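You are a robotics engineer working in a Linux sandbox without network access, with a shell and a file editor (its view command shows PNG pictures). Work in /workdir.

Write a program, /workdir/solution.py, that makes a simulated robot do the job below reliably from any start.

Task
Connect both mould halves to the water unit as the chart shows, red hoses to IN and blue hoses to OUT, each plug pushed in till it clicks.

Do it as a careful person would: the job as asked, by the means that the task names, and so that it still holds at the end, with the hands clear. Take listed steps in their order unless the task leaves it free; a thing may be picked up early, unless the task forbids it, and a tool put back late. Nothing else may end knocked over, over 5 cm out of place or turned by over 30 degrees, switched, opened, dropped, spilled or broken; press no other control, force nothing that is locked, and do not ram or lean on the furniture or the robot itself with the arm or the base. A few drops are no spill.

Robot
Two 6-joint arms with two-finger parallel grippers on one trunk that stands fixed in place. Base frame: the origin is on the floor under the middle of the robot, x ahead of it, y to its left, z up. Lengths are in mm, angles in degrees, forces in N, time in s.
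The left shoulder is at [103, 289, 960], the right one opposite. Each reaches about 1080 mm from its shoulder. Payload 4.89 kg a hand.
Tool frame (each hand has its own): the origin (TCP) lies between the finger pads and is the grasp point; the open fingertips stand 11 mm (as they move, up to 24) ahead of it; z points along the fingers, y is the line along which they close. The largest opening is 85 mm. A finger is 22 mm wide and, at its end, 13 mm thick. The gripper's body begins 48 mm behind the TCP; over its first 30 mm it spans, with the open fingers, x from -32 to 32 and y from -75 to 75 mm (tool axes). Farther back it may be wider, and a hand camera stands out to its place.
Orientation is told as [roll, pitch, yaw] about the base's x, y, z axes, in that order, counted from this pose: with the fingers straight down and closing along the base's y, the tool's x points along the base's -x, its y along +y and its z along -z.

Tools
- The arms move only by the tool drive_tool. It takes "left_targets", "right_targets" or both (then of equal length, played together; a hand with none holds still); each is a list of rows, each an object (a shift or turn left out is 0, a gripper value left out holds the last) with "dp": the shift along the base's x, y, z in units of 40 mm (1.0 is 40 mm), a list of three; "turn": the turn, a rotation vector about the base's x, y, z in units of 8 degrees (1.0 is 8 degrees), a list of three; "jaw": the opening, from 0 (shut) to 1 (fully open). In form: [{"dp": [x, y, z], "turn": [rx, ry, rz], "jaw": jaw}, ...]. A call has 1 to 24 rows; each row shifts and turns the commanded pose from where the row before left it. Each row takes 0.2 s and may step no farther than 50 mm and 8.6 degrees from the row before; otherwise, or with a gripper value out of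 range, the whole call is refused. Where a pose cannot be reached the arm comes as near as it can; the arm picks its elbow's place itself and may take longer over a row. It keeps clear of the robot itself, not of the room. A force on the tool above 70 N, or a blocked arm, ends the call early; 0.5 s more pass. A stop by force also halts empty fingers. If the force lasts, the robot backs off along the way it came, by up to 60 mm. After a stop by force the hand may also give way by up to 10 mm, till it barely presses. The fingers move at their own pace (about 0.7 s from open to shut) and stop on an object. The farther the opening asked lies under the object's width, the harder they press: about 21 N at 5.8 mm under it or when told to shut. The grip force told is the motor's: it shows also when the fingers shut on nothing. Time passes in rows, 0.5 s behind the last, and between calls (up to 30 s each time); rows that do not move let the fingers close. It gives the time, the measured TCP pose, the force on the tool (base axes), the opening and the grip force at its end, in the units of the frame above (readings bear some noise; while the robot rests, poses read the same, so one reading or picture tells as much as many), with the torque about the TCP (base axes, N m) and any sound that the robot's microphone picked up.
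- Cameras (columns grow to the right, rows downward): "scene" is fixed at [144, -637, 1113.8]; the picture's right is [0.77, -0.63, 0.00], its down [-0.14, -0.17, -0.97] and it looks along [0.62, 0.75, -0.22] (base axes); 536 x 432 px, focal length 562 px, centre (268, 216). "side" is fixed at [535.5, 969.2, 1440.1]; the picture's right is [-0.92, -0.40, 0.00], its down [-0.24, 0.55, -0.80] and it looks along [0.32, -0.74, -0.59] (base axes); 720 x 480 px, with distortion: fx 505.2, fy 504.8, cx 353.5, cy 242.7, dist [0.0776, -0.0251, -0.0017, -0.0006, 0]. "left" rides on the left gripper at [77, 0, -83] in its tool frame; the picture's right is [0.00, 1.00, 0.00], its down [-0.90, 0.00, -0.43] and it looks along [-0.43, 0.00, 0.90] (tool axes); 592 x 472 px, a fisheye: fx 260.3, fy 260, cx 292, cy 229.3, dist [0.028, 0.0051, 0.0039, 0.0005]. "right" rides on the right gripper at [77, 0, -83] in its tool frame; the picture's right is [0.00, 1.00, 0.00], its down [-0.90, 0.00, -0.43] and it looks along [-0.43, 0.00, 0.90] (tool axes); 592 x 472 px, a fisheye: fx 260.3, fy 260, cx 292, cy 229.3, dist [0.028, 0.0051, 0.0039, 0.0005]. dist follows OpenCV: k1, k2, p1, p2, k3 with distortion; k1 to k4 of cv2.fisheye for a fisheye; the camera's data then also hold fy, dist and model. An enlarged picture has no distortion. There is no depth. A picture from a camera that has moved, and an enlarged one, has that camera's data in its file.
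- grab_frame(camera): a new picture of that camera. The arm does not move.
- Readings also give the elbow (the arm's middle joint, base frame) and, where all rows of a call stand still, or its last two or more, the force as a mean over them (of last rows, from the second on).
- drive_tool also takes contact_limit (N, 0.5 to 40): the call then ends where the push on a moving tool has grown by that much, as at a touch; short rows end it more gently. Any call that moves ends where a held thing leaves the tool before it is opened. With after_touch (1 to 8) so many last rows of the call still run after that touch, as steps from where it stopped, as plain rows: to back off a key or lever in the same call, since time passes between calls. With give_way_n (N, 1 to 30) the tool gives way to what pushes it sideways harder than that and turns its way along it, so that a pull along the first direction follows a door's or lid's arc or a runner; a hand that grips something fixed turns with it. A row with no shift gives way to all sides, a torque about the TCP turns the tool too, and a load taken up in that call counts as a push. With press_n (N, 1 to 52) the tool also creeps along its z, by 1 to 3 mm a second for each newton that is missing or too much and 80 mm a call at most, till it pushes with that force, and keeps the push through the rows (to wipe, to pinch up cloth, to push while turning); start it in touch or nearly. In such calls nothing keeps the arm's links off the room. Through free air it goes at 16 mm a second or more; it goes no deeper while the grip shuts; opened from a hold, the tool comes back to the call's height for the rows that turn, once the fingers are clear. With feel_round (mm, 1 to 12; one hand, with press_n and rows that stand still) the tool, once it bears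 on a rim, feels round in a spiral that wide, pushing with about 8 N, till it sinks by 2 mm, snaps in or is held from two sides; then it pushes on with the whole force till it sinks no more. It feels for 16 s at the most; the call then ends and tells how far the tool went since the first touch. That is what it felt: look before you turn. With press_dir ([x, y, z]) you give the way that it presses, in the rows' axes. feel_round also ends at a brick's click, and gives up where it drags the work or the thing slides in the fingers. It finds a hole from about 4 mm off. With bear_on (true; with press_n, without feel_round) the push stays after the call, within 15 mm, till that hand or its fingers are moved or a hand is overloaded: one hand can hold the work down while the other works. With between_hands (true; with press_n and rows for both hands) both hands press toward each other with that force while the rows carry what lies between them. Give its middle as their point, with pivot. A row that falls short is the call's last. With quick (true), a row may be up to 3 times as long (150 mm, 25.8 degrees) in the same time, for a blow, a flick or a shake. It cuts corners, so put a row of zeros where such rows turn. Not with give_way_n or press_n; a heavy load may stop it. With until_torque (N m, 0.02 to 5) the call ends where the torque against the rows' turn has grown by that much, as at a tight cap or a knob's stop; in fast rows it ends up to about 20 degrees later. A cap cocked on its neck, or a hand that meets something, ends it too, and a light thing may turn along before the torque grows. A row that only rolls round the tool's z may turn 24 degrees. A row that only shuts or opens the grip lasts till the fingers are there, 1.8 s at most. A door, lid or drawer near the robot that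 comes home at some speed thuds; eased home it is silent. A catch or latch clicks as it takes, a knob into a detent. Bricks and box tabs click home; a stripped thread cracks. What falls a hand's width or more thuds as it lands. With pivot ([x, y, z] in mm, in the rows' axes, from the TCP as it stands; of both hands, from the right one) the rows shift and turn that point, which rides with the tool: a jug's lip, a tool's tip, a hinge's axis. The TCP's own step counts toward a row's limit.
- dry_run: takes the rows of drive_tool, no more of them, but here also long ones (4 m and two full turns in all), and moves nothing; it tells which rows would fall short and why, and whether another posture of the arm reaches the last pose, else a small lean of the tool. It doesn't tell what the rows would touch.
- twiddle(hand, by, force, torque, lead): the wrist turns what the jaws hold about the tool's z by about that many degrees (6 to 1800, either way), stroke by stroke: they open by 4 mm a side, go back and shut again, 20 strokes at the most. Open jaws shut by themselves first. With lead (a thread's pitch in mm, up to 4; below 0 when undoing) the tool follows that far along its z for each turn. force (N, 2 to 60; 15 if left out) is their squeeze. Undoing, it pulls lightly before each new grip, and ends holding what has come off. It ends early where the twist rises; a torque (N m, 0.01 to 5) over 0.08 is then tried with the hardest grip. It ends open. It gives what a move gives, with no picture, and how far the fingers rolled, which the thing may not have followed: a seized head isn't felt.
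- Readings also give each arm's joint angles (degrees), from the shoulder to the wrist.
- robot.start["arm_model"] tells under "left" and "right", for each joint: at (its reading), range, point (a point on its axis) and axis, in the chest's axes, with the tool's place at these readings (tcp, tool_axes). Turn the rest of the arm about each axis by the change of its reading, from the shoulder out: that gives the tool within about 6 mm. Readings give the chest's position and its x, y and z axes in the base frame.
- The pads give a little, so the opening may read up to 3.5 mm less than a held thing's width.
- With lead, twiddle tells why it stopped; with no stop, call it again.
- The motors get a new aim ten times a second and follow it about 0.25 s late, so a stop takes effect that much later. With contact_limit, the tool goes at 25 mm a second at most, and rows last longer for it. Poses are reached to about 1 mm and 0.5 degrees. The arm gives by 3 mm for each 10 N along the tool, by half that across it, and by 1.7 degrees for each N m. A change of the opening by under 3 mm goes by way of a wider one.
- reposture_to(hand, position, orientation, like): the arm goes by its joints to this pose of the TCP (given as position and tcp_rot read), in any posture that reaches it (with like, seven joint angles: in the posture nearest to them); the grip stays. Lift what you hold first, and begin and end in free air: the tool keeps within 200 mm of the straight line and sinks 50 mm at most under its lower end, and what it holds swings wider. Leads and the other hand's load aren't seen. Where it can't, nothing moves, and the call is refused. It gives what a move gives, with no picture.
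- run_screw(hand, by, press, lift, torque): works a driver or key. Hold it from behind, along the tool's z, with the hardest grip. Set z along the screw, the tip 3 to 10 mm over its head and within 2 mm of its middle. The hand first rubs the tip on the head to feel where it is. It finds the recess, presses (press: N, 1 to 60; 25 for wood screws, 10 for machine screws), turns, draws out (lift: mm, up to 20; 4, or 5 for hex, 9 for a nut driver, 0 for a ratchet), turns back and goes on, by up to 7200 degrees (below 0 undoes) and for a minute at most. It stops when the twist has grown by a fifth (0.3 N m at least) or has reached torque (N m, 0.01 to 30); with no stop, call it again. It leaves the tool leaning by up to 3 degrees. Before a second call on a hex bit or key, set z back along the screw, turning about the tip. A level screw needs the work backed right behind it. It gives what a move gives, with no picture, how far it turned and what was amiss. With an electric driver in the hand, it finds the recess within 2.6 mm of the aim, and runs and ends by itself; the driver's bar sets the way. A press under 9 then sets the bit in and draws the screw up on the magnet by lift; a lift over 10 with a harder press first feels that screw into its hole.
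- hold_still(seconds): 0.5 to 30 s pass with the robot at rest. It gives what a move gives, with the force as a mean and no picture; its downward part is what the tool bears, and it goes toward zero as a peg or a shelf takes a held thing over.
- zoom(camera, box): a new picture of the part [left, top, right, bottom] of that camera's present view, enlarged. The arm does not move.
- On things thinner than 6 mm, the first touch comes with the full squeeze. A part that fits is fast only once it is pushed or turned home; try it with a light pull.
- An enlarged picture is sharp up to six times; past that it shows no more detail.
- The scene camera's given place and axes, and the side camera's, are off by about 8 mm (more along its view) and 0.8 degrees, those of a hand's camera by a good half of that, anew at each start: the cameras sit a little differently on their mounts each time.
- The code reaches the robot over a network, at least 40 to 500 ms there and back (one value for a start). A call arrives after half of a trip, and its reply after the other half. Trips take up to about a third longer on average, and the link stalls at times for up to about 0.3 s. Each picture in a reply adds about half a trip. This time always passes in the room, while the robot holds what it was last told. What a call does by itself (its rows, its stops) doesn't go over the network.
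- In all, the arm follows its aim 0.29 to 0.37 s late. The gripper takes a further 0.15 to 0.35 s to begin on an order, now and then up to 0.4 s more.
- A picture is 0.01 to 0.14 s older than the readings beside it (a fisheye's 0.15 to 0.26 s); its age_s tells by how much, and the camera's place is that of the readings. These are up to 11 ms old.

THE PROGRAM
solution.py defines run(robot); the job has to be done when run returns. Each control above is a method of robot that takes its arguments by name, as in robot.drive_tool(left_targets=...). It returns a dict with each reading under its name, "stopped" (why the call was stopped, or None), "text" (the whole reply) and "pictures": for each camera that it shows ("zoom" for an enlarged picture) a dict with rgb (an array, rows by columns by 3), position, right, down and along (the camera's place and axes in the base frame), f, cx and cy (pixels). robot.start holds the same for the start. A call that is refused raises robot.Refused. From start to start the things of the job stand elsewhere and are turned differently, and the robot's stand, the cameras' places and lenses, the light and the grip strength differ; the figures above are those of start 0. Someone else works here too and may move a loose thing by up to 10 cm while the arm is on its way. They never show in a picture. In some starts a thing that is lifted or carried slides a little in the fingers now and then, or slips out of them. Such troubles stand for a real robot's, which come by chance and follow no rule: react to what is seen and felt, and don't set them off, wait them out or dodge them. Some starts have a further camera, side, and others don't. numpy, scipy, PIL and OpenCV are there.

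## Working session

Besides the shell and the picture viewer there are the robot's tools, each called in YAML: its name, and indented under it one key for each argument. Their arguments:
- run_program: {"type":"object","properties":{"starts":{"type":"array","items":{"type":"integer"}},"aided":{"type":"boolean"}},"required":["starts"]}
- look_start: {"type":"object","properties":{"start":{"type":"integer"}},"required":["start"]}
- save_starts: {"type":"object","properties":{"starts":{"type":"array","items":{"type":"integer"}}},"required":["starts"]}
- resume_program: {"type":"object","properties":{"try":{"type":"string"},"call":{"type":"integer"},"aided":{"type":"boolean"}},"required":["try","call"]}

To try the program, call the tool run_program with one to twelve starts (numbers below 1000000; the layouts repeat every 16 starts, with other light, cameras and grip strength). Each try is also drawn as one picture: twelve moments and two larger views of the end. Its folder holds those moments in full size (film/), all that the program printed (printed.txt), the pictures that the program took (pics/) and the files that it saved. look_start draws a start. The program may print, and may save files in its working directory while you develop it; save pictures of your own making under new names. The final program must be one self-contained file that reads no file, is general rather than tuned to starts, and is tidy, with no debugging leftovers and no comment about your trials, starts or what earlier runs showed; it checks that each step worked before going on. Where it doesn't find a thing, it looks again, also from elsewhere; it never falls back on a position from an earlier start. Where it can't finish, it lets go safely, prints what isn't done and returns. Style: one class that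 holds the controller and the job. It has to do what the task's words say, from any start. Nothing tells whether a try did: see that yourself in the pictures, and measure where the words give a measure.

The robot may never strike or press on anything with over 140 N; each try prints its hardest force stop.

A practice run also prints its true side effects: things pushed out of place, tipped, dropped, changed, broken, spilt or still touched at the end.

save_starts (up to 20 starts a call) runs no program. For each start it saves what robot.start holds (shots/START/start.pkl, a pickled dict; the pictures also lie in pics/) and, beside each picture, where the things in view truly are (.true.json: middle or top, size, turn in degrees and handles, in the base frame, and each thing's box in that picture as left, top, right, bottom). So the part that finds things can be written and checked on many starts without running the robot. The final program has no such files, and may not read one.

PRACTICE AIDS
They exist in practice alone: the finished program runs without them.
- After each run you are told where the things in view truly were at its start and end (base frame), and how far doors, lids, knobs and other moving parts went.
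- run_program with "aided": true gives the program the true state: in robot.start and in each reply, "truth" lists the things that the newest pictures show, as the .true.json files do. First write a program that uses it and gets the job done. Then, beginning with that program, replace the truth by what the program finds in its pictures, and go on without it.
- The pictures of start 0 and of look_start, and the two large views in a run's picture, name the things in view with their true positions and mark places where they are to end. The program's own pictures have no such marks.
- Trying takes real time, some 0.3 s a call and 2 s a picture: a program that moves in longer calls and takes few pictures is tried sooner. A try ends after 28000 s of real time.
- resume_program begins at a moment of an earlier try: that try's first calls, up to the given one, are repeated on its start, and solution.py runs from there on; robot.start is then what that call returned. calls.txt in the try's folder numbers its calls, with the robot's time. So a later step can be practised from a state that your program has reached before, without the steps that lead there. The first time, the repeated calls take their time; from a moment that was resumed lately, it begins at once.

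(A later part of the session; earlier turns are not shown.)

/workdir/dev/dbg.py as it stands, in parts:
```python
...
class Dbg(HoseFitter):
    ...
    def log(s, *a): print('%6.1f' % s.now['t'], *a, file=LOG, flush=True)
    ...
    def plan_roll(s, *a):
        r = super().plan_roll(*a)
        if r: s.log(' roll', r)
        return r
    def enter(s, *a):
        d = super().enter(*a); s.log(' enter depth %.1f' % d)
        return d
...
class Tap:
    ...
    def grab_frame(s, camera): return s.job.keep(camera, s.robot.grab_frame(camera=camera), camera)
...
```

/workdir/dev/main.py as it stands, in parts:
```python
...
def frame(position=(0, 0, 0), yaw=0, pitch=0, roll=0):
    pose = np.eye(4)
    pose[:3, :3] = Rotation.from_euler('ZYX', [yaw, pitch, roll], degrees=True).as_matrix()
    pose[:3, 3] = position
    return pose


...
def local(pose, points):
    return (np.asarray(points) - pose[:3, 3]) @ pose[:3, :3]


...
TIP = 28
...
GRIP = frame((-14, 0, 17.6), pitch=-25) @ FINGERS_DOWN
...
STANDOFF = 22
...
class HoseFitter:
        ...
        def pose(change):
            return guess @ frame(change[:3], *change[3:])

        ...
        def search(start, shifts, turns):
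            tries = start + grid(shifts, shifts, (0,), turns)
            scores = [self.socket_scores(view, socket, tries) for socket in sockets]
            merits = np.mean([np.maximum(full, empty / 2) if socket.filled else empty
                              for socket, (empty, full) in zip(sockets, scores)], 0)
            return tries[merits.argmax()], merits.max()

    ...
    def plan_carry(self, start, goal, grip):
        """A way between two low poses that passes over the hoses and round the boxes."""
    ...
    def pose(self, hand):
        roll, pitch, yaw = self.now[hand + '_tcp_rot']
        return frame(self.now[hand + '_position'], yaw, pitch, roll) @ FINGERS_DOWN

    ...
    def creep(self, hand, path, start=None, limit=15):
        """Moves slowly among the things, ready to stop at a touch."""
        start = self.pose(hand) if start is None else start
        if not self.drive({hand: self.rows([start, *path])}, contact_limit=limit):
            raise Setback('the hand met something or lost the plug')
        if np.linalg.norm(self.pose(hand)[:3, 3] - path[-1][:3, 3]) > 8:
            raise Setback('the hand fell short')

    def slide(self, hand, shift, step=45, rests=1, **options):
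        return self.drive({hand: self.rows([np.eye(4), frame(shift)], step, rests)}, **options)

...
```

```bash
cd /workdir; grep -l press_home runs/0*/log.txt; for f in $(grep -l press_home runs/01[4-9]*/log.txt runs/02*/log.txt | grep -v 022_start71); do echo $f; grep -B5 -A14 press_home $f | cut -c1-200; done | head -120
```

```text
runs/017_start33/log.txt
runs/017_start34/log.txt
runs/017_start42/log.txt
runs/017_start45/log.txt
runs/018_start33/log.txt
runs/018_start42/log.txt
runs/018_start45/log.txt
runs/020_start81/log.txt
runs/022_start71/log.txt
runs/017_start33/log.txt
  84.0  held v011 q 0.90 d [-0.4, -0.1, 1.1, 0.1, -0.5] at [809.6, 56.8, 774.0, -0.4, -0.9] err [-2.4, -0.2, 1.0, -0.4, -0.9] tilt 90
  84.0  ring q 0.88 d [0.9, 0.8, -0.4] at [862.3, 57.9, 773.3, -0.3] tip [-24.7, -1.4, 1.1]
  88.6    drv l 16 7 [827.1, 58.3, 789.6] [0.2, -24.6, -0.4] F [3.1, -0.2, -0.5] w 18.3 23.2 stopped in row 14 (left hand): the force on the tool changed by as much as was asked; the 
  88.6  enter depth 6.2
  90.5    drv l 15 6 [830.7, 59.2, 790.1] [-0.1, -24.2, -0.1] F [-0.1, 1.2, 0.1] w 18.3 23.8 stopped in row 5 (left hand): the force on the tool changed by as much as was asked; the c
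  90.5  press_home
  92.2    drv l 2  [829.8, 58.5, 790.5] [-0.1, -24.2, -0.1] F [0.1, 0.7, 0.3] w 27.8 0.0 
  94.2    drv l 2 15 [807.2, 57.8, 787.8] [0.4, -25.0, -0.4] F [-0.4, 0.0, -0.6] w 27.8 0.1 
  96.1    drv l 2  [806.7, 58.1, 787.4] [0.4, -24.9, -0.3] F [-3.1, 1.1, 0.1] w 11.9 23.7 
  99.9    drv l 15 30 [813.8, 57.5, 787.1] [0.7, -23.8, -0.2] F [-30.0, 5.6, 2.7] w 11.9 23.8  heard: snap
 102.8    drv l 10  [812.6, 58.4, 787.1] [0.3, -25.3, -0.2] F [5.8, 0.7, -0.5] w 11.9 23.6 
 102.8  fast True clicked False
 104.8    drv l 2  [812.6, 58.4, 787.1] [0.3, -25.3, -0.1] F [-0.2, -0.2, -0.1] w 28.6 0.2 
 111.6    drv l 4 10 [788.9, 57.7, 924.8] [0.1, -24.9, -0.1] F [-0.6, -0.1, -0.2] w 28.6 0.1 
 115.0 jobs v013 SUPPLY A [[686, 108, -52, 100], [678, 500, 54, 100]] | SUPPLY B [[743, 48, 60, 98], [803, -336, -44, 92]] | RETURN A [[768, 222, -44, 100], [806, 521, 28, 97]] | OUT B [[772, -196, -4
 115.0 CHOSE right blue way C at [767.4, -192.2] yaw -42 lean [-25.0, 0.0] open 28 room 66.1 merit 26.0 True
 128.0    drv r 4 15 [762.9, -185.3, 814.8] [0.1, -24.7, -42.4] F [-0.1, 0.4, 0.2] w 28.0 0.0 
 128.0  hover v014 q 1.00 d [3.6, -1.4, -0.2, -0.3, 0.8] at [773.7, -199.6, 750.5, -42.3, 0.8] err [0.2, -0.7, 1.5, -0.3, 0.8] tilt 90
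 128.0  regrasp v014 way C at [769.2, -195.6] yaw -42 lean [-25.0, -0.0] open 28 room 63.5 merit 26.0 True
 131.9    drv r 3 8 [762.8, -189.2, 773.7] [-0.2, -25.1, -42.3] F [0.1, 0.1, -0.4] w 28.0 0.1 
--
 174.6    drv r 4 10 [835.8, -42.9, 925.5] [27.6, -23.7, -18.1] F [-0.2, 0.3, -0.6] w 28.4 0.1 
 177.3 jobs v019 SUPPLY A [[685, 107, -52, 100], [677, 499, 52, 99]] | SUPPLY B [[748, 49, 60, 74], [803, -340, -44, 92]] | RETURN A [[767, 221, -46, 100], [804, 521, 30, 99]]
 177.3 SECURE OUT B
 177.3  roll 25
 188.7    drv r 4 15 [832.4, -31.4, 833.5] [27.4, -22.2, -18.7] F [0.2, -0.7, 0.9] w 28.4 0.0 
 188.7  press_home
 190.0    drv r 2  [832.4, -31.4, 833.5] [27.4, -22.2, -18.7] F [0.0, 0.8, 0.1] w 28.4 0.1 
 192.9    drv r 3 15 [833.5, -34.2, 785.8] [27.4, -22.9, -19.2] F [0.3, 0.5, -0.7] w 28.4 0.1 
 194.5    drv r 2  [833.5, -34.1, 786.1] [27.3, -23.0, -19.0] F [-0.5, 0.5, 0.7] w 11.7 23.9 
 198.4    drv r 15 30 [842.1, -35.6, 786.3] [27.2, -21.9, -18.1] F [-27.5, 5.4, 3.8] w 10.9 23.4  heard: snap
 201.3    drv r 10  [840.9, -36.6, 785.9] [27.5, -23.3, -18.9] F [6.4, 4.9, 0.6] w 11.4 23.9 
 202.9    drv r 4  [840.7, -36.7, 786.1] [27.6, -23.4, -19.0] F [7.9, 4.2, 0.4] w 11.4 23.4 
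 202.9  fast True clicked False
 205.0    drv r 2  [840.7, -36.6, 786.0] [27.8, -23.4, -18.9] F [0.9, -1.0, 0.0] w 28.1 0.0 
 211.9    drv r 4 10 [818.1, -43.0, 927.1] [27.2, -23.0, -19.3] F [0.0, -1.0, 0.3] w 28.1 0.0 
 214.6 jobs v021 SUPPLY A [[686, 111, -54, 100], [678, 501, 54, 99]] | SUPPLY B [[749, 52, 64, 87], [802, -340, -44, 93]] | RETURN A [[768, 224, -42, 100], [805, 523, 32, 98]]
 214.6 CHOSE left blue way C at [763.7, 228.3] yaw -42 lean [-25.0, 0.0] open 28 room 15.6 merit 26.0 True
 226.9    drv l 4 15 [756.7, 233.1, 814.5] [-0.1, -25.2, -42.1] F [0.1, 0.1, 0.2] w 28.2 0.0 
 226.9  hover v022 q 0.99 d [-1.4, -2.6, -0.6, -0.2, -0.3] at [765.4, 223.3, 750.1, -42.2, -0.3] err [0.1, 0.5, 1.1, -0.2, -0.3] tilt 90
 226.9  regrasp v022 way C at [760.9, 227.3] yaw -42 lean [-25.0, 0.0] open 28 room 18.1 merit 26.0 True
--
 255.1    drv l 2  [836.5, 220.7, 788.7] [0.1, -24.7, -0.2] F [-0.1, -0.4, -0.1] w 27.8 0.0 
 261.8    drv l 4 10 [815.0, 220.4, 926.2] [0.1, -24.2, 0.0] F [0.0, -0.2, 0.1] w 27.8 0.1 
 265.3 jobs v025 SUPPLY A [[687, 108, -50, 100], [679, 501, 54, 99]] | SUPPLY B [[750, 49, 64, 90], [802, -338, -46, 91]] | OUT A [[748, 480, 52, 98]]
 265.3 SECURE RETURN A
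 277.6    drv l 4 15 [805.5, 220.4, 832.4] [0.2, -25.0, -0.5] F [-0.2, 0.2, -0.3] w 28.3 0.1 
 277.6  press_home
 278.8    drv l 2  [805.5, 220.4, 832.6] [0.2, -25.0, -0.5] F [-0.8, 0.3, 0.5] w 28.3 0.0 
 281.6    drv l 2 15 [807.3, 220.6, 788.5] [-0.1, -24.5, -0.1] F [0.2, -0.4, -0.3] w 28.3 0.0 
 283.5    drv l 2  [807.1, 219.6, 789.4] [-0.2, -24.7, -0.2] F [-4.1, -0.2, 4.2] w 9.3 24.0 
 286.9    drv l 15 30 [813.6, 220.7, 793.2] [0.0, -23.5, 0.0] F [-3.3, 1.2, 4.1] w 8.2 23.8 stopped in row 13 (left hand): the force on the tool changed by as much as was asked; the 
 288.7    drv l 5  [811.5, 220.1, 794.5] [0.0, -24.0, -0.1] F [4.9, 0.5, 3.9] w 7.3 23.7 
 290.4    drv l 4  [811.2, 220.1, 794.6] [0.0, -24.0, -0.1] F [4.6, 0.5, 3.3] w 6.9 24.1 
 292.0    drv l 4  [811.2, 219.7, 795.0] [0.2, -24.1, 0.0] F [7.0, 0.4, 2.5] w 6.9 24.0 
 292.0  fast True clicked False
 294.1    drv l 2  [811.3, 219.7, 795.2] [0.1, -24.2, 0.0] F [0.0, 0.6, 1.1] w 28.3 0.1 
 300.5    drv l 4 10 [786.5, 219.1, 923.4] [0.3, -23.6, -0.1] F [-0.2, 0.2, -1.0] w 28.3 0.0 
 304.0 jobs v027 SUPPLY A [[687, 109, -50, 100], [679, 501, 52, 99]] | SUPPLY B [[750, 51, 64, 87], [803, -336, -44, 93]] | OUT A [[747, 480, 54, 98]]
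 304.0 CHOSE left blue way C at [743.5, 474.9] yaw 54 lean [-25.0, 0.0] open 28 room 33.4 merit 26.0 True
 317.5    drv l 4 15 [739.6, 468.8, 812.6] [-0.2, -25.0, 54.4] F [0.2, 0.7, 0.5] w 28.4 0.0 
 317.5  hover v028 q 0.98 d [-1.4, 3.5, 0.4, 2.3, -0.1] at [743.4, 480.7, 751.0, 56.3, -0.1] err [-1.4, -0.2, 2.0, 0.3, -0.1] tilt 90
--
 335.3  held v029 q 0.92 d [-0.5, 0.0, -0.1, 1.0, -0.0] at [775.7, 331.0, 774.6, -2.8, 0.2] err [0.7, -1.0, 0.6, 0.2, 0.2] tilt 89
 335.3  ring q 0.98 d [-0.9, -0.0, -0.4] at [824.0, 326.5, 773.5, -4.4] tip [-20.5, 1.5, 1.1]
 340.6    drv l 16 7 [788.3, 329.9, 791.1] [0.1, -24.6, -5.5] F [-4.8, 3.2, 0.8] w 17.1 23.8 
 340.6  enter depth 5.7
 342.4    drv l 5 28 [791.3, 329.0, 791.5] [0.1, -24.6, -5.5] F [-2.7, 1.1, 0.1] w 17.1 23.1 
 342.4  press_home
 344.5    drv l 2  [791.2, 329.1, 791.4] [0.2, -24.8, -5.6] F [-0.2, 0.9, 0.4] w 27.7 0.1 
 346.5    drv l 2 15 [768.1, 329.3, 786.5] [0.2, -24.7, -4.6] F [-0.3, -0.6, 0.6] w 27.7 0.1 
 348.2    drv l 2  [767.4, 331.0, 786.8] [0.3, -24.6, -4.7] F [-4.6, 1.6, 0.1] w 11.1 24.0 
 351.2    drv l 15 30 [774.6, 331.5, 788.3] [0.3, -23.6, -4.6] F [6.7, 0.5, 1.9] w 10.9 24.1 stopped in row 11 (left hand): the force on the tool changed by as much as was asked; the  heard: snap
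 351.2  fast True clicked False
 353.2    drv l 2  [774.7, 331.5, 788.4] [0.3, -23.6, -4.6] F [0.3, 0.0, -0.8] w 27.9 0.2 
 359.9    drv l 4 10 [753.8, 330.6, 924.1] [0.0, -23.3, -4.5] F [-0.8, -0.4, 0.3] w 27.9 0.0 
 363.4 jobs v031 SUPPLY A [[685, 109, -54, 100], [678, 500, 54, 99]] | SUPPLY B [[749, 50, 60, 85], [803, -339, -44, 94]]
 363.4  SHIFT [40.0, 80.0, 0.0] 0.0
 363.4 CHOSE right red way H at [700.0, -162.7] yaw -73 lean [0.0, 0.0] open 17 room 96.0 merit 26.0 True
 376.6    drv r 4 15 [700.5, -162.6, 810.7] [-0.1, -0.2, -73.3] F [0.0, 0.0, -0.3] w 17.2 0.1 
 376.6  regrasp v032 way H at [701.6, -162.2] yaw -72 lean [0.0, 0.0] open 17 room 94.9 merit 26.0 True
 380.0    drv r 3 8 [700.9, -161.2, 774.6] [0.2, 0.3, -72.4] F [0.9, 0.2, 0.4] w 17.2 0.1 
 382.4    drv r 8 4 [699.5, -160.1, 765.3] [0.2, 0.3, -72.4] F [-0.1, 0.1, -0.4] w 17.2 0.0 
--
 493.4    drv r 2  [847.8, -87.9, 790.3] [-0.1, -25.6, -6.7] F [0.2, 0.5, -0.2] w 28.0 0.2 
 500.0    drv r 4 10 [826.4, -86.0, 926.4] [-0.1, -25.6, -6.7] F [-0.1, 0.3, 1.3] w 28.0 0.1 
 502.7 jobs v042 SUPPLY A [[686, 109, -52, 100], [678, 500, 52, 100]]
 502.7 SECURE IN B
 511.9    drv r 3 15 [828.1, -86.0, 830.4] [-0.1, -24.9, -7.4] F [-0.1, 0.7, 0.0] w 27.7 0.0 
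 511.9  press_home
 513.2    drv r 2  [828.2, -85.9, 830.7] [0.0, -24.9, -7.4] F [-0.6, -0.3, -0.5] w 27.7 0.1 
 515.9    drv r 2 15 [824.1, -87.5, 789.6] [0.0, -24.9, -8.0] F [0.5, 0.3, -0.1] w 27.7 0.2 
 517.8    drv r 2  [824.0, -87.4, 790.0] [0.1, -25.0, -7.8] F [-1.5, -0.5, 1.1] w 5.6 23.1 
 521.1    drv r 15 30 [827.3, -84.7, 791.8] [-0.3, -23.4, -7.9] F [-2.3, -0.4, 2.8] w 5.6 23.2 stopped in row 13 (right hand): the force on the tool changed by as much as was asked; the
 523.0    drv r 5  [826.1, -85.5, 792.3] [-0.4, -23.8, -7.8] F [2.8, -0.9, 2.2] w 5.6 22.9 
 524.6    drv r 4  [826.1, -86.7, 791.8] [-0.4, -23.9, -7.8] F [6.3, -0.3, 3.1] w 5.6 23.1 
 524.6  fast True clicked False
 527.1    drv r 2  [826.3, -86.8, 792.2] [-0.2, -23.9, -7.8] F [0.6, -0.2, -1.3] w 27.7 0.1 
 533.6    drv r 4 10 [802.7, -82.9, 926.6] [-0.2, -23.3, -7.8] F [0.0, 1.4, -0.7] w 27.7 0.0 
 536.3 jobs v044 SUPPLY A [[686, 108, -52, 100], [678, 501, 54, 99]]
 536.3 CHOSE left red way C at [682.7, 113.2] yaw -52 lean [-25.0, 0.0] open 28 room 126.0 merit 26.0 True
 547.5    drv l 4 15 [678.7, 120.9, 814.6] [0.3, -25.0, -52.1] F [0.8, -0.2, -0.4] w 27.4 0.0 
 547.5  hover v045 q 1.00 d [-2.4, -4.3, -0.2, 1.3, -0.3] at [681.5, 107.8, 750.5, -50.7, -0.3] err [-0.1, -0.5, 1.5, 0.3, -0.3] tilt 90
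 547.5  regrasp v045 way C at [677.7, 112.4] yaw -86 lean [-25.0, 0.0] open 38 room 109.1 merit 5.3 False
--
 828.8    drv l 2  [659.0, 82.4, 764.6] [-0.3, -0.2, 75.2] F [0.2, -0.3, -0.2] w 17.6 0.1 
 836.1    drv l 4 10 [656.9, 76.6, 928.4] [-0.3, -0.2, 75.2] F [0.3, -0.1, 0.8] w 17.6 0.0 
 845.3 jobs v094 SUPPLY A [[687, 109, -52, 99], [679, 501, 52, 97]] | SUPPLY B [[701, 209, 62, 68]] | RETURN A [[857, 246, 4, 48]]
 845.3 SECURE RETURN B
 857.7    drv l 4 15 [807.6, 58.0, 833.7] [0.1, -24.9, -1.3] F [0.5, -0.1, 0.2] w 27.6 0.1 
 857.7  press_home
 859.0    drv l 2  [807.6, 58.0, 833.9] [0.1, -24.9, -1.3] F [1.1, 0.1, 0.2] w 27.6 0.0 
 861.9    drv l 3 15 [810.8, 55.7, 788.7] [0.1, -24.9, -1.3] F [0.0, -0.1, 0.4] w 27.6 0.1 
 863.5    drv l 2  [810.8, 56.7, 789.0] [0.3, -24.8, -1.2] F [0.5, 2.8, -0.3] w 11.6 23.6 
 867.4    drv l 15 30 [820.7, 54.8, 789.1] [0.1, -24.2, -1.3] F [-20.6, 0.2, 2.1] w 11.6 23.9 
 869.9    drv l 8  [820.0, 55.1, 789.6] [-0.1, -25.5, -1.4] F [10.1, -1.5, 0.9] w 11.6 23.9 
 869.9  fast True clicked False
 871.9    drv l 2  [820.1, 55.0, 789.6] [-0.1, -25.5, -1.4] F [0.0, -0.9, -0.5] w 28.1 0.1 
 878.6    drv l 4 10 [795.5, 54.8, 925.4] [0.1, -25.0, -1.3] F [-0.5, -1.1, -0.2] w 28.1 0.1 
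```

```bash
cd /workdir; python3 - <<'E'
import re,glob,numpy as np
R=[]
for f in sorted(glob.glob('runs/019_*/log.txt')+glob.glob('runs/02[02]_*/log.txt')):
    L=open(f).read().splitlines()
    for i,l in enumerate(L):
        m=re.search(r'enter depth (\S+)',l)
        if m:
            p=re.search(r'drv . \d+ 7 (\[.*?\]) (\[.*?\]) F (\[.*?\]) w (\S+) (\S+) (.*)',L[i-1])
            q=re.search(r'drv . \d+ 28 (\[.*?\]) (\[.*?\]) F (\[.*?\]) w (\S+) (\S+) (.*)',L[i+1])
            if not p: continue
            d=float(m[1])
            R.append((d,'stopped' in L[i-1],eval(p[3]),q and 'snap' in L[i+1],q and (np.array(eval(q[1]))-eval(p[1])),q and eval(q[3]),q and float(q[4])-float(p[4]),f,q and 'stopped' in L[i+1]))
d=np.array([r[0] for r in R]); st=np.array([r[1] for r in R])
bins=np.arange(-6,13,1)
print('bins',bins)
print('stopped',np.histogram(d[st],bins)[0]); print('ran    ',np.histogram(d[~st],bins)[0])
ok=[r for r in R if r[3] is not None]
F=np.array([r[2] for r in ok if not r[1]]); print('F at entry',np.percentile(F,[0,5,25,50,75,95,100],axis=0).round(1).T)
print('F at push',np.percentile(np.array([r[5] for r in ok if not r[8]]),[0,5,25,50,75,95,100],axis=0).round(1).T)
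print('dw',np.percentile([r[6] for r in ok],[0,1,5,25,50,75,95,100]).round(1))
print('total depth',np.percentile([r[0]+r[4][0] for r in ok],[0,1,5,25,50,75,95,100]).round(1))
for r in ok:
    if r[0]<6 or not r[3] or r[6]<-1: print(r[0],r[1],r[2],r[3],r[4].round(1),r[5],round(r[6],1),r[7])
E
grep -h -B2 "pop" runs/*/log.txt | cut -c1-220 | head -30; grep -A22 -B3 press_home runs/020_start81/log.txt | cut -c1-200 | head -30
```

```text
bins [-6 -5 -4 -3 -2 -1  0  1  2  3  4  5  6  7  8  9 10 11 12]
stopped [ 0  0  3  1 13 13 15 14 17  6 17 15 13 13  5  2  1  0]
ran     [ 0  0  0  0  0  0  0  1  0  0  1 16 34 77 65 31  4  2]
F at entry [[-7.  -5.7 -4.6 -4.1 -3.7 -2.9  0.3]
 [-4.  -2.6 -1.2 -0.   0.9  2.6  4. ]
 [-4.3 -2.3 -0.6  0.1  0.9  2.5  3.4]]
F at push [[-33.6 -30.6 -27.2 -24.8 -20.8 -16.5 -11.7]
 [ -8.   -4.6  -1.3   1.3   3.1   5.   10.2]
 [ -1.    0.6   2.2   3.2   4.4   5.9   8.5]]
dw [-3.5 -0.7 -0.4  0.   0.   0.   0.   0. ]
total depth [11.4 13.2 13.8 15.1 16.  16.8 18.6 20.8]
5.6 False [-5.2, -2.6, 0.0] True [11.7  0.   1.1] [-26.5, -7.1, 2.9] 0.0 runs/019_start48/log.txt
5.6 False [-5.4, -1.7, 1.8] True [ 8.9 -0.4 -0.4] [-1.9, -0.8, 1.5] 0.0 runs/019_start49/log.txt
4.8 True [4.3, -1.0, 1.5] True [9.1 0.9 0.5] [-21.8, 4.2, 7.1] 0.0 runs/019_start50/log.txt
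5.9 False [-4.6, 1.1, 1.4] True [ 8.9  1.  -1.2] [-1.6, 0.2, 2.3] 0.0 runs/019_start51/log.txt
5.9 False [-4.1, -0.2, -0.4] True [10.   0.6  0.1] [-25.4, 4.2, 1.1] -0.6 runs/019_start52/log.txt
5.5 True [2.8, 0.0, -1.0] True [ 9.2 -1.  -0.7] [-21.2, -0.9, 0.4] 0.0 runs/019_start61/log.txt
5.9 False [-3.7, -0.7, -0.1] True [ 9.3  0.2 -0.4] [-27.2, -3.4, 1.5] 0.0 runs/019_start62/log.txt
5.3 False [-4.0, 1.0, 0.5] True [ 8.9 -1.2  0.3] [-1.5, 0.3, 2.8] 0.0 runs/020_start54/log.txt
5.0 False [-4.9, -0.3, 0.1] True [12.  -0.2 -1.3] [-27.5, 0.7, 1.6] -0.6 runs/020_start59/log.txt
4.7 True [2.4, 0.6, -1.0] True [ 8.8 -0.3  0.9] [-24.6, 3.8, 1.6] 0.0 runs/020_start59/log.txt
5.1 True [4.0, -0.2, -1.5] True [10.2 -0.6  1. ] [-24.0, 5.4, 6.5] 0.0 runs/020_start60/log.txt
5.5 False [-4.1, 0.0, 0.4] True [9.4 2.2 0.4] [-0.9, 0.5, 2.4] -0.5 runs/020_start60/log.txt
4.6 True [2.4, 0.1, -1.1] True [8.8 0.1 1.2] [-24.6, -6.1, 3.0] 0.0 runs/020_start64/log.txt
4.8 True [-0.8, -0.5, -0.7] True [12.   0.7  0.5] [-24.8, -3.8, 5.0] 0.0 runs/020_start64/log.txt
4.5 True [0.9, 0.1, -0.7] True [9.5 0.6 1.1] [-1.2, 1.8, -1.3] 0.0 runs/020_start65/log.txt
4.5 True [-0.7, 0.1, 2.4] True [10.2 -1.4  1.2] [-24.7, 3.0, 5.2] 0.0 runs/020_start65/log.txt
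5.4 True [2.8, 1.2, -0.1] True [10.6  2.2  0.7] [-25.0, -2.0, 6.1] 0.0 runs/020_start71/log.txt
5.9 False [-4.3, 1.2, 2.7] True [9.  0.3 0.5] [-29.1, 2.5, 7.2] 0.0 runs/020_start72/log.txt
5.2 False [-2.8, 0.5, -1.6] True [11.9 -0.6 -0.8] [-19.3, -1.1, 1.1] 0.0 runs/020_start77/log.txt
5.8 False [-4.9, 0.7, -0.4] True [ 9.4 -0.8  1.8] [-26.4, -5.6, 2.4] 0.0 runs/020_start77/log.txt
5.8 True [3.6, 0.0, -0.4] True [8.8 1.  1.9] [-16.9, 1.2, 2.5] 0.0 runs/020_start77/log.txt
5.8 True [-0.3, -0.8, -1.6] True [7.5 1.  0.7] [-2.1, -0.9, 2.8] 0.0 runs/020_start77/log.txt
5.7 True [3.5, -1.1, 0.6] True [ 8.1 -0.7 -0.1] [-17.4, -0.5, 2.5] 0.0 runs/020_start79/log.txt
5.4 True [4.0, 0.3, -1.6] True [8.9 0.8 0.3] [-21.8, 4.1, 5.5] 0.0 runs/020_start79/log.txt
9.4 False [0.3, -0.8, -0.4] False [9.  0.  2.1] [-15.3, 1.4, 4.6] 0.0 runs/020_start81/log.txt
5.7 True [1.1, -0.2, -0.3] True [10.3 -2.3  1.1] [-20.1, 2.4, 5.9] 0.0 runs/020_start81/log.txt
5.5 True [0.9, -0.2, -0.8] True [ 5.9 -0.3  0.5] [-1.2, 0.1, -0.7] -0.1 runs/022_start103/log.txt
5.0 True [-0.4, -0.2, 1.7] True [10.2  1.3  1.2] [-25.9, 2.4, 6.4] 0.0 runs/022_start103/log.txt
5.9 False [-3.7, 0.6, 1.3] True [11.2  1.7  1.1] [-22.9, 4.2, 1.8] -0.5 runs/022_start111/log.txt
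5.8 False [-2.9, 2.2, -1.8] True [10.3  2.1  0.6] [-20.1, 3.2, 3.0] -0.6 runs/022_start111/log.txt
5.4 False [-4.7, -0.3, 1.1] True [ 7.6  0.3 -1. ] [-1.6, 0.0, 3.1] 0.0 runs/022_start111/log.txt
4.7 False [-3.8, 0.2, 0.3] True [11.1 -0.1  0.5] [-26.3, -2.0, 4.4] 0.0 runs/022_start111/log.txt
4.9 True [-0.4, -0.5, 0.3] True [11.3  1.4  1.5] [-23.4, -1.0, 1.7] -0.7 runs/022_start111/log.txt
5.8 True [0.2, 0.7, -0.8] True [ 7.4 -0.8  1.1] [-0.6, 0.9, -0.2] 0.0 runs/022_start71/log.txt
5.5 False [-4.9, 0.4, 0.5] False [13.3 -0.2  2.7] [-24.8, 1.2, 8.5] -3.5 runs/022_start71/log.txt
5.7 True [3.2, 0.0, -0.6] True [9.5 0.9 0.4] [-20.8, 1.8, 4.3] 0.0 runs/022_start79/log.txt
5.7 False [-4.6, 0.6, 0.7] True [ 9.4  0.9 -0.7] [-30.5, -1.4, 3.9] 0.0 runs/022_start87/log.txt
5.6 True [2.3, 3.1, 1.3] True [10.   2.1 -0.1] [-2.1, 1.8, 0.5] 0.0 runs/022_start93/log.txt
5.9 True [2.5, 0.1, 0.2] True [9.4 1.1 0.5] [-18.9, 0.9, 3.1] 0.0 runs/022_start95/log.txt
5.5 True [3.2, -2.3, -2.6] True [8.  0.9 0.5] [-26.1, -0.4, 0.3] 0.0 runs/022_start97/log.txt
 651.3    drv l 16 4 [784.5, 113.3, 779.5] [-0.3, -26.5, 0.1] F [-0.1, 0.6, 1.3] w 17.8 25.5 
 657.3    drv l 2  [784.7, 113.4, 779.5] [-0.2, -26.3, 0.0] F [-2.9, 0.5, 0.5] w 29.0 0.1 
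 659.3    drv l 1 25 [764.2, 115.4, 801.6] [-0.1, -26.5, -0.5] F [-0.2, -0.2, -0.2] w 27.7 0.1  heard: pop
--
 816.4    drv l 8 4 [734.5, 91.3, 765.5] [-0.1, -0.2, 40.3] F [-0.2, -0.7, -0.1] w 17.8 0.1 
 818.3    drv l 2  [734.1, 91.4, 765.3] [-0.1, -0.1, 40.5] F [-0.5, 0.1, 0.0] w 6.8 20.0 
 823.2    drv l 7 15 [658.4, 82.8, 786.9] [-0.3, -0.2, 75.2] F [0.3, 0.0, -0.4] w 6.4 19.9  heard: pop
--
1199.3    drv l 8 4 [757.6, 203.8, 766.4] [0.0, 0.3, 22.9] F [0.2, 0.0, 0.0] w 20.2 0.0 
1200.8    drv l 2  [757.6, 203.7, 766.4] [0.0, 0.3, 22.9] F [-0.3, -1.1, -0.9] w 7.6 6.9 
1206.2    drv l 5 15 [676.8, 164.6, 785.6] [-0.2, 0.4, 42.7] F [0.1, 0.7, -0.4] w 7.6 6.3  heard: pop
 468.2    drv l 16 7 [826.5, 112.7, 788.3] [0.1, -25.4, -0.1] F [0.3, -0.8, -0.4] w 17.8 34.1 
 468.2  enter depth 9.4
 471.6    drv l 13 28 [835.5, 112.7, 790.4] [0.3, -24.7, 0.0] F [-15.3, 1.4, 4.6] w 17.8 33.4 
 471.6  press_home
 473.9    drv l 2  [835.6, 112.8, 790.4] [0.3, -24.6, 0.0] F [0.4, -1.0, -0.2] w 27.4 0.1 
 476.4    drv l 2 15 [805.1, 112.6, 783.9] [-0.2, -25.8, 0.1] F [0.7, -0.4, 0.1] w 27.4 0.0 
 478.0    drv l 2  [805.1, 112.5, 783.9] [-0.2, -25.8, 0.1] F [1.1, -0.4, -0.7] w 11.5 5.1 
 481.6    drv l 22 30 [813.2, 113.2, 783.7] [-0.3, -25.1, 0.0] F [-4.2, -0.2, 1.2] w 11.5 8.1 stopped in row 15 (left hand): the force on the tool changed by as much as was asked; the  heard: snap
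 483.4    drv l 2  [813.0, 112.4, 783.1] [0.0, -25.5, 0.1] F [-0.3, -0.3, 0.4] w 27.7 0.1 
 485.2    drv l 2 15 [832.4, 113.7, 788.2] [0.0, -25.5, 0.1] F [0.9, 0.7, -0.1] w 27.7 0.0 
 486.8    drv l 2  [832.7, 113.7, 788.1] [0.0, -25.5, 0.0] F [0.5, -3.3, 0.7] w 18.2 33.5 
 488.7    drv l 5  [832.7, 113.9, 788.0] [-0.4, -25.5, 0.0] F [5.8, -2.4, -0.2] w 18.2 33.2 
 490.3    drv l 4  [832.6, 113.9, 788.0] [-0.4, -25.5, 0.0] F [10.1, -3.1, 0.5] w 18.2 34.1 
 490.3  fast True clicked True
 492.6    drv l 2  [832.7, 113.8, 788.0] [-0.5, -25.5, 0.0] F [1.3, 0.3, 0.0] w 27.6 0.0 
 499.2    drv l 4 10 [808.8, 111.0, 923.9] [-0.4, -25.5, 0.0] F [-0.5, -0.7, 0.7] w 27.6 0.0 
 502.7 jobs v054 SUPPLY A [[680, 107, -64, 95], [643, 533, 74, 100]] | IN B [[766, -203, -48, 100]]
 502.7 CHOSE right red way C at [762.1, -198.2] yaw -48 lean [-25.0, -0.0] open 28 room 67.7 merit 26.0 True
 514.0    drv r 4 15 [758.9, -191.7, 811.4] [0.1, -24.9, -48.1] F [-1.2, -0.4, 0.0] w 28.2 0.0 
 514.0  hover v055 q 0.94 d [-2.8, -0.1, 1.6, -1.2, 0.6] at [764.2, -200.6, 749.5, -49.2, 0.6] err [-0.2, 0.4, 0.5, 0.8, 0.6] tilt 90
 514.0  regrasp v055 way C at [760.3, -196.1] yaw -49 lean [-25.0, 0.0] open 28 room 68.4 merit 26.0 True
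 517.2    drv r 3 8 [754.6, -190.8, 771.9] [0.1, -25.0, -49.1] F [-0.3, 0.3, -0.2] w 28.2 0.1 
 520.2    drv r 8 4 [752.6, -191.8, 767.2] [0.1, -25.0, -49.1] F [0.6, -0.1, -0.3] w 28.2 0.0 
 521.9    drv r 2  [752.7, -191.7, 767.4] [0.1, -25.0, -49.1] F [-0.5, -0.4, 0.2] w 17.6 32.9 
 521.9  connect IN B
 531.2    drv r 10 15 [821.2, -88.1, 788.2] [-0.1, -24.8, -6.0] F [-0.3, -0.1, 0.2] w 17.6 33.4 
```

```bash
cd /workdir; grep -E " (55[0-9]|56[0-9]|59[0-9]|60[0-9])\.[0-9] s" runs/022_start71/calls.txt; cat > solution.py <<'E'
import numpy as np
def run(robot):
    def tr():
        r=robot.grab_frame(camera='left')
        return [(t['centre'],t['yaw'],t['tilt']) for t in r['truth'] if t['name']=='red hose plug' and abs(t['centre'][1]-113)<20]
    def d(dp,n=1,rest=2,**k):
        r=robot.drive_tool(left_targets=[{'dp':[x/40/n for x in dp]}]*n+[{'dp':[0,0,0]}]*rest,**k)
        print(dp,r['left_position'],r['left_tcp_rot'],'F',r['left_wrist_force'],r['left_ft_torque'],r['left_grip_width'],(r['stopped'] or '')[:30],[l for l in r['text'].splitlines() if 'heard' in l],tr())
    print(tr())
    for i in range(9): d((2,0,0),2)
E
```

```text
195 550.8 s drive_tool
196 551.1 s zoom
197 553.1 s drive_tool
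198 553.3 s zoom
199 558.6 s drive_tool
200 562.4 s drive_tool
201 565.2 s drive_tool
202 567.7 s drive_tool
214 594.6 s drive_tool
215 595.9 s drive_tool
216 598.6 s drive_tool
217 600.4 s drive_tool
218 603.7 s drive_tool
219 605.7 s drive_tool
220 607.8 s drive_tool
221 609.4 s drive_tool
```

resume_program:
  try: "022_start71"
  call: 199
  aided: true

```text
start 71: the program ran to its end; ended at 573 s after 19 calls; force stops 0; side effects: water unit is still touched; picture: runs/023_start71/film.png
truly, at the start (base frame, mm): red hose middle [653.0, 303.0, 745.0]; red hose plug middle [712.0, 106.0, 749.0], turned -141.0 degrees; red hose plug middle [709.0, 502.0, 749.0], turned -37.0 degrees; blue hose middle [804.0, 392.0, 745.0]; blue hose plug middle [815.0, 214.0, 749.0], turned -155.0 degrees; blue hose plug middle [890.0, 547.0, 749.0], turned -51.0 degrees; red hose middle [643.0, -8.0, 747.0]; red hose plug middle [692.0, 192.0, 750.0], turned -37.0 degrees; red hose plug middle [710.0, -203.0, 749.0], turned -140.0 degrees; blue hose middle [767.0, -115.0, 745.0]; blue hose plug middle [817.0, 56.0, 749.0], turned -38.0 degrees; blue hose plug middle [818.0, -285.0, 749.0], turned -142.0 degrees
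truly, at the end (base frame, mm): red hose middle [718.0, 261.0, 749.0]; red hose plug middle [831.0, 147.0, 750.0], turned -100.0 degrees; red hose plug middle [818.0, 371.0, 769.0], turned -86.0 degrees; blue hose middle [742.0, 256.0, 764.0]; blue hose plug middle [856.0, 217.0, 772.0], turned -86.0 degrees; blue hose plug middle [829.0, 313.0, 771.0], turned -90.0 degrees; red hose middle [667.0, 17.0, 748.0]; red hose plug middle [777.0, 190.0, 751.0], turned -54.0 degrees; red hose plug middle [669.0, -188.0, 749.0], turned -157.0 degrees; blue hose middle [767.0, 49.0, 755.0]; blue hose plug middle [811.0, 201.0, 749.0], turned -44.0 degrees; blue hose plug middle [879.0, -46.0, 772.0], turned -91.0 degrees; water unit middle [956.0, 139.0, 805.0], turned -89.0 degrees; mould half middle [975.0, -103.0, 780.0], turned -91.0 degrees; mould half middle [927.0, 377.0, 780.0], turned -83.0 degrees; hose chart middle [1171.0, 398.0, 873.0], turned -88.0 degrees
[]
(2, 0, 0) [841.4, 111.0, 797.3] [-0.5, -23.6, -14.2] F [-7.6, 1.5, 3.2] [0.02, 0.05, 0.05] 0.0  [] []
(2, 0, 0) [842.4, 112.0, 797.9] [-0.4, -23.3, -14.2] F [-11.3, 0.3, 1.5] [0.01, 0.13, 0.04] 0.0  [] []
(2, 0, 0) [842.6, 112.0, 798.0] [-0.4, -22.9, -14.1] F [-18.4, 1.5, 3.6] [0.04, 0.25, 0.12] 0.0  [] []
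(2, 0, 0) [842.8, 112.0, 798.1] [-0.5, -22.8, -14.0] F [-26.6, 2.7, 5.7] [0.08, 0.33, 0.17] 0.0  [] []
(2, 0, 0) [844.9, 110.6, 798.1] [-0.4, -22.8, -14.0] F [-26.2, 4.8, 6.1] [0.08, 0.29, 0.21] 0.0  [] []
(2, 0, 0) [845.9, 110.6, 798.3] [-0.5, -22.7, -14.1] F [-26.9, 1.7, 6.3] [0.09, 0.35, 0.15] 0.0  [] []
(2, 0, 0) [847.0, 109.7, 798.1] [-0.7, -22.5, -14.2] F [-29.0, 0.1, 7.0] [0.07, 0.4, 0.13] 0.0  [] []
(2, 0, 0) [847.8, 109.7, 797.6] [-0.6, -22.5, -14.0] F [-28.9, 0.3, 5.1] [0.05, 0.32, 0.11] 0.0  [] []
(2, 0, 0) [850.6, 110.1, 798.1] [-0.6, -22.5, -14.1] F [-28.2, -1.2, 7.3] [0.01, 0.35, 0.11] 0.0  [] []
```

```bash
cd /workdir; cat > dev/exp1.py <<'E'

class Done(Exception): pass
class Exp(Dbg):
    def tr(s,hand,mouth):
        r=s.robot.robot.grab_frame(camera=hand)
        T=[t for t in r['truth'] if 'plug' in t['name']]
        t=min(T,key=lambda t:np.linalg.norm(t['centre']-mouth[:3,3]))
        s.log('      TRUE depth %.0f'%(local(mouth,t['centre'])[0]+28),t['centre'],t['yaw'],t['tilt'],'T',s.now[hand+'_ft_torque'])
    def connect(s,hand,socket):
        mouth, grip = s.mouth(socket), GRIP
        goal = mouth @ frame((-TIP - STANDOFF, 0, 0), roll=s.plan_roll(mouth, grip)) @ grip
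        s.creep(hand, s.plan_carry(s.pose(hand), goal, grip))
        def go(mouth,grip):
            for _ in range(6):
                aim = s.aim(hand, socket, grip)
                mouth, grip, axis = aim.mouth, aim.grip, aim.mouth[:3, 0]
                depth = s.enter(hand, aim)
                if depth > 4.5: return mouth,grip,axis,depth
                s.slide(hand, -(depth + STANDOFF) * axis, step=8)
        m0=mouth
        mouth,grip,axis,depth=go(mouth,grip); s.tr(hand,m0); s.clicked=False
        for i in range(12):
            s.slide(hand,1.5*axis,rests=3); s.tr(hand,m0)
            if s.clicked: break
        s.log('PULL')
        for i in range(12):
            s.slide(hand,-2*axis,rests=3); s.tr(hand,m0)
            if 'pop' in s.now['text']: break
        raise Done
def run(robot):
    tap = Tap(robot); job = Exp(tap); tap.job = job
    try: job.run()
    except Done: pass
E
cat dev/main.py dev/dbg.py dev/exp1.py > solution.py
```

```text
(no output)
```

run_program:
  starts: [0,2,4]
  aided: true

```text
start 0: the program ran to its end; ended at 74 s after 53 calls; force stops 0; side effects: return b plug is still touched; picture: runs/024_start0/film.png
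truly, at the start (base frame, mm): red hose middle [629.0, 321.0, 745.0]; red hose plug middle [699.0, 127.0, 749.0], turned -138.0 degrees; red hose plug middle [673.0, 522.0, 749.0], turned -34.0 degrees; blue hose middle [771.0, 367.0, 745.0]; blue hose plug middle [811.0, 194.0, 749.0], turned -145.0 degrees; blue hose plug middle [831.0, 535.0, 749.0], turned -41.0 degrees; red hose middle [724.0, -90.0, 745.0]; red hose plug middle [781.0, 108.0, 749.0], turned -38.0 degrees; red hose plug middle [780.0, -288.0, 749.0], turned -142.0 degrees; blue hose middle [781.0, -81.0, 745.0]; blue hose plug middle [818.0, 94.0, 749.0], turned -34.0 degrees; blue hose plug middle [844.0, -247.0, 749.0], turned -138.0 degrees
truly, at the end (base frame, mm): red hose middle [629.0, 321.0, 745.0]; red hose plug middle [699.0, 127.0, 749.0], turned -138.0 degrees; red hose plug middle [673.0, 522.0, 749.0], turned -34.0 degrees; blue hose middle [771.0, 367.0, 745.0]; blue hose plug middle [811.0, 194.0, 749.0], turned -145.0 degrees; blue hose plug middle [831.0, 535.0, 749.0], turned -41.0 degrees; red hose middle [724.0, -90.0, 745.0]; red hose plug middle [781.0, 108.0, 749.0], turned -38.0 degrees; red hose plug middle [780.0, -288.0, 749.0], turned -142.0 degrees; blue hose middle [734.0, -41.0, 756.0]; blue hose plug middle [839.0, 59.0, 771.0], turned -92.0 degrees; blue hose plug middle [778.0, -198.0, 748.0], turned -135.0 degrees; water unit middle [948.0, 140.0, 805.0], turned -90.0 degrees; mould half middle [968.0, -90.0, 780.0], turned -92.0 degrees; mould half middle [930.0, 377.0, 780.0], turned -92.0 degrees

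start 2: the program ran to its end; ended at 122 s after 56 calls; force stops 0; side effects: return a plug is still touched; picture: runs/024_start2/film.png
truly, at the start (base frame, mm): red hose middle [682.0, 312.0, 745.0]; red hose plug middle [711.0, 108.0, 749.0], turned -150.0 degrees; red hose plug middle [765.0, 500.0, 749.0], turned -46.0 degrees; blue hose middle [767.0, 320.0, 745.0]; blue hose plug middle [798.0, 145.0, 749.0], turned -148.0 degrees; blue hose plug middle [835.0, 485.0, 749.0], turned -44.0 degrees; red hose middle [699.0, -168.0, 745.0]; red hose plug middle [752.0, 31.0, 749.0], turned -37.0 degrees; red hose plug middle [759.0, -365.0, 749.0], turned -141.0 degrees; blue hose middle [781.0, -170.0, 745.0]; blue hose plug middle [824.0, 3.0, 749.0], turned -36.0 degrees; blue hose plug middle [837.0, -339.0, 749.0], turned -140.0 degrees
truly, at the end (base frame, mm): red hose middle [682.0, 312.0, 745.0]; red hose plug middle [711.0, 108.0, 749.0], turned -150.0 degrees; red hose plug middle [765.0, 500.0, 749.0], turned -46.0 degrees; blue hose middle [727.0, 272.0, 755.0]; blue hose plug middle [839.0, 171.0, 772.0], turned -89.0 degrees; blue hose plug middle [764.0, 429.0, 748.0], turned -44.0 degrees; red hose middle [699.0, -168.0, 745.0]; red hose plug middle [752.0, 31.0, 749.0], turned -37.0 degrees; red hose plug middle [759.0, -365.0, 749.0], turned -141.0 degrees; blue hose middle [738.0, -246.0, 745.0]; blue hose plug middle [741.0, -75.0, 749.0], turned -27.0 degrees; blue hose plug middle [854.0, -370.0, 749.0], turned -108.0 degrees; water unit middle [948.0, 90.0, 805.0], turned -90.0 degrees; mould half middle [908.0, 318.0, 780.0], turned -90.0 degrees; mould half middle [910.0, -148.0, 780.0], turned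 -90.0 degrees; hose chart middle [1150.0, 437.0, 873.0], turned -87.0 degrees
shift;

start 4: the program ran to its end; ended at 115 s after 63 calls; force stops 0; side effects: return b plug is still touched; picture: runs/024_start4/film.png
truly, at the start (base frame, mm): red hose middle [642.0, 356.0, 745.0]; red hose plug middle [653.0, 150.0, 749.0], turned -155.0 degrees; red hose plug middle [743.0, 536.0, 749.0], turned -51.0 degrees; blue hose middle [805.0, 387.0, 745.0]; blue hose plug middle [829.0, 209.0, 749.0], turned -150.0 degrees; blue hose plug middle [875.0, 547.0, 749.0], turned -46.0 degrees; red hose middle [667.0, -93.0, 745.0]; red hose plug middle [737.0, 100.0, 749.0], turned -42.0 degrees; red hose plug middle [709.0, -295.0, 749.0], turned -146.0 degrees; blue hose middle [795.0, -100.0, 745.0]; blue hose plug middle [825.0, 75.0, 749.0], turned -31.0 degrees; blue hose plug middle [865.0, -264.0, 749.0], turned -135.0 degrees
truly, at the end (base frame, mm): red hose middle [642.0, 356.0, 745.0]; red hose plug middle [653.0, 150.0, 749.0], turned -155.0 degrees; red hose plug middle [743.0, 536.0, 749.0], turned -51.0 degrees; blue hose middle [754.0, 356.0, 745.0]; blue hose plug middle [790.0, 186.0, 749.0], turned -140.0 degrees; blue hose plug middle [837.0, 503.0, 749.0], turned -55.0 degrees; red hose middle [667.0, -93.0, 745.0]; red hose plug middle [737.0, 100.0, 749.0], turned -42.0 degrees; red hose plug middle [709.0, -295.0, 749.0], turned -146.0 degrees; blue hose middle [750.0, -43.0, 754.0]; blue hose plug middle [860.0, 58.0, 772.0], turned -91.0 degrees; blue hose plug middle [787.0, -201.0, 749.0], turned -137.0 degrees; water unit middle [969.0, 138.0, 805.0], turned -90.0 degrees; mould half middle [963.0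, -97.0, 780.0], turned -91.0 degrees; mould half middle [897.0, 375.0, 780.0], turned -84.0 degrees
shift;
```

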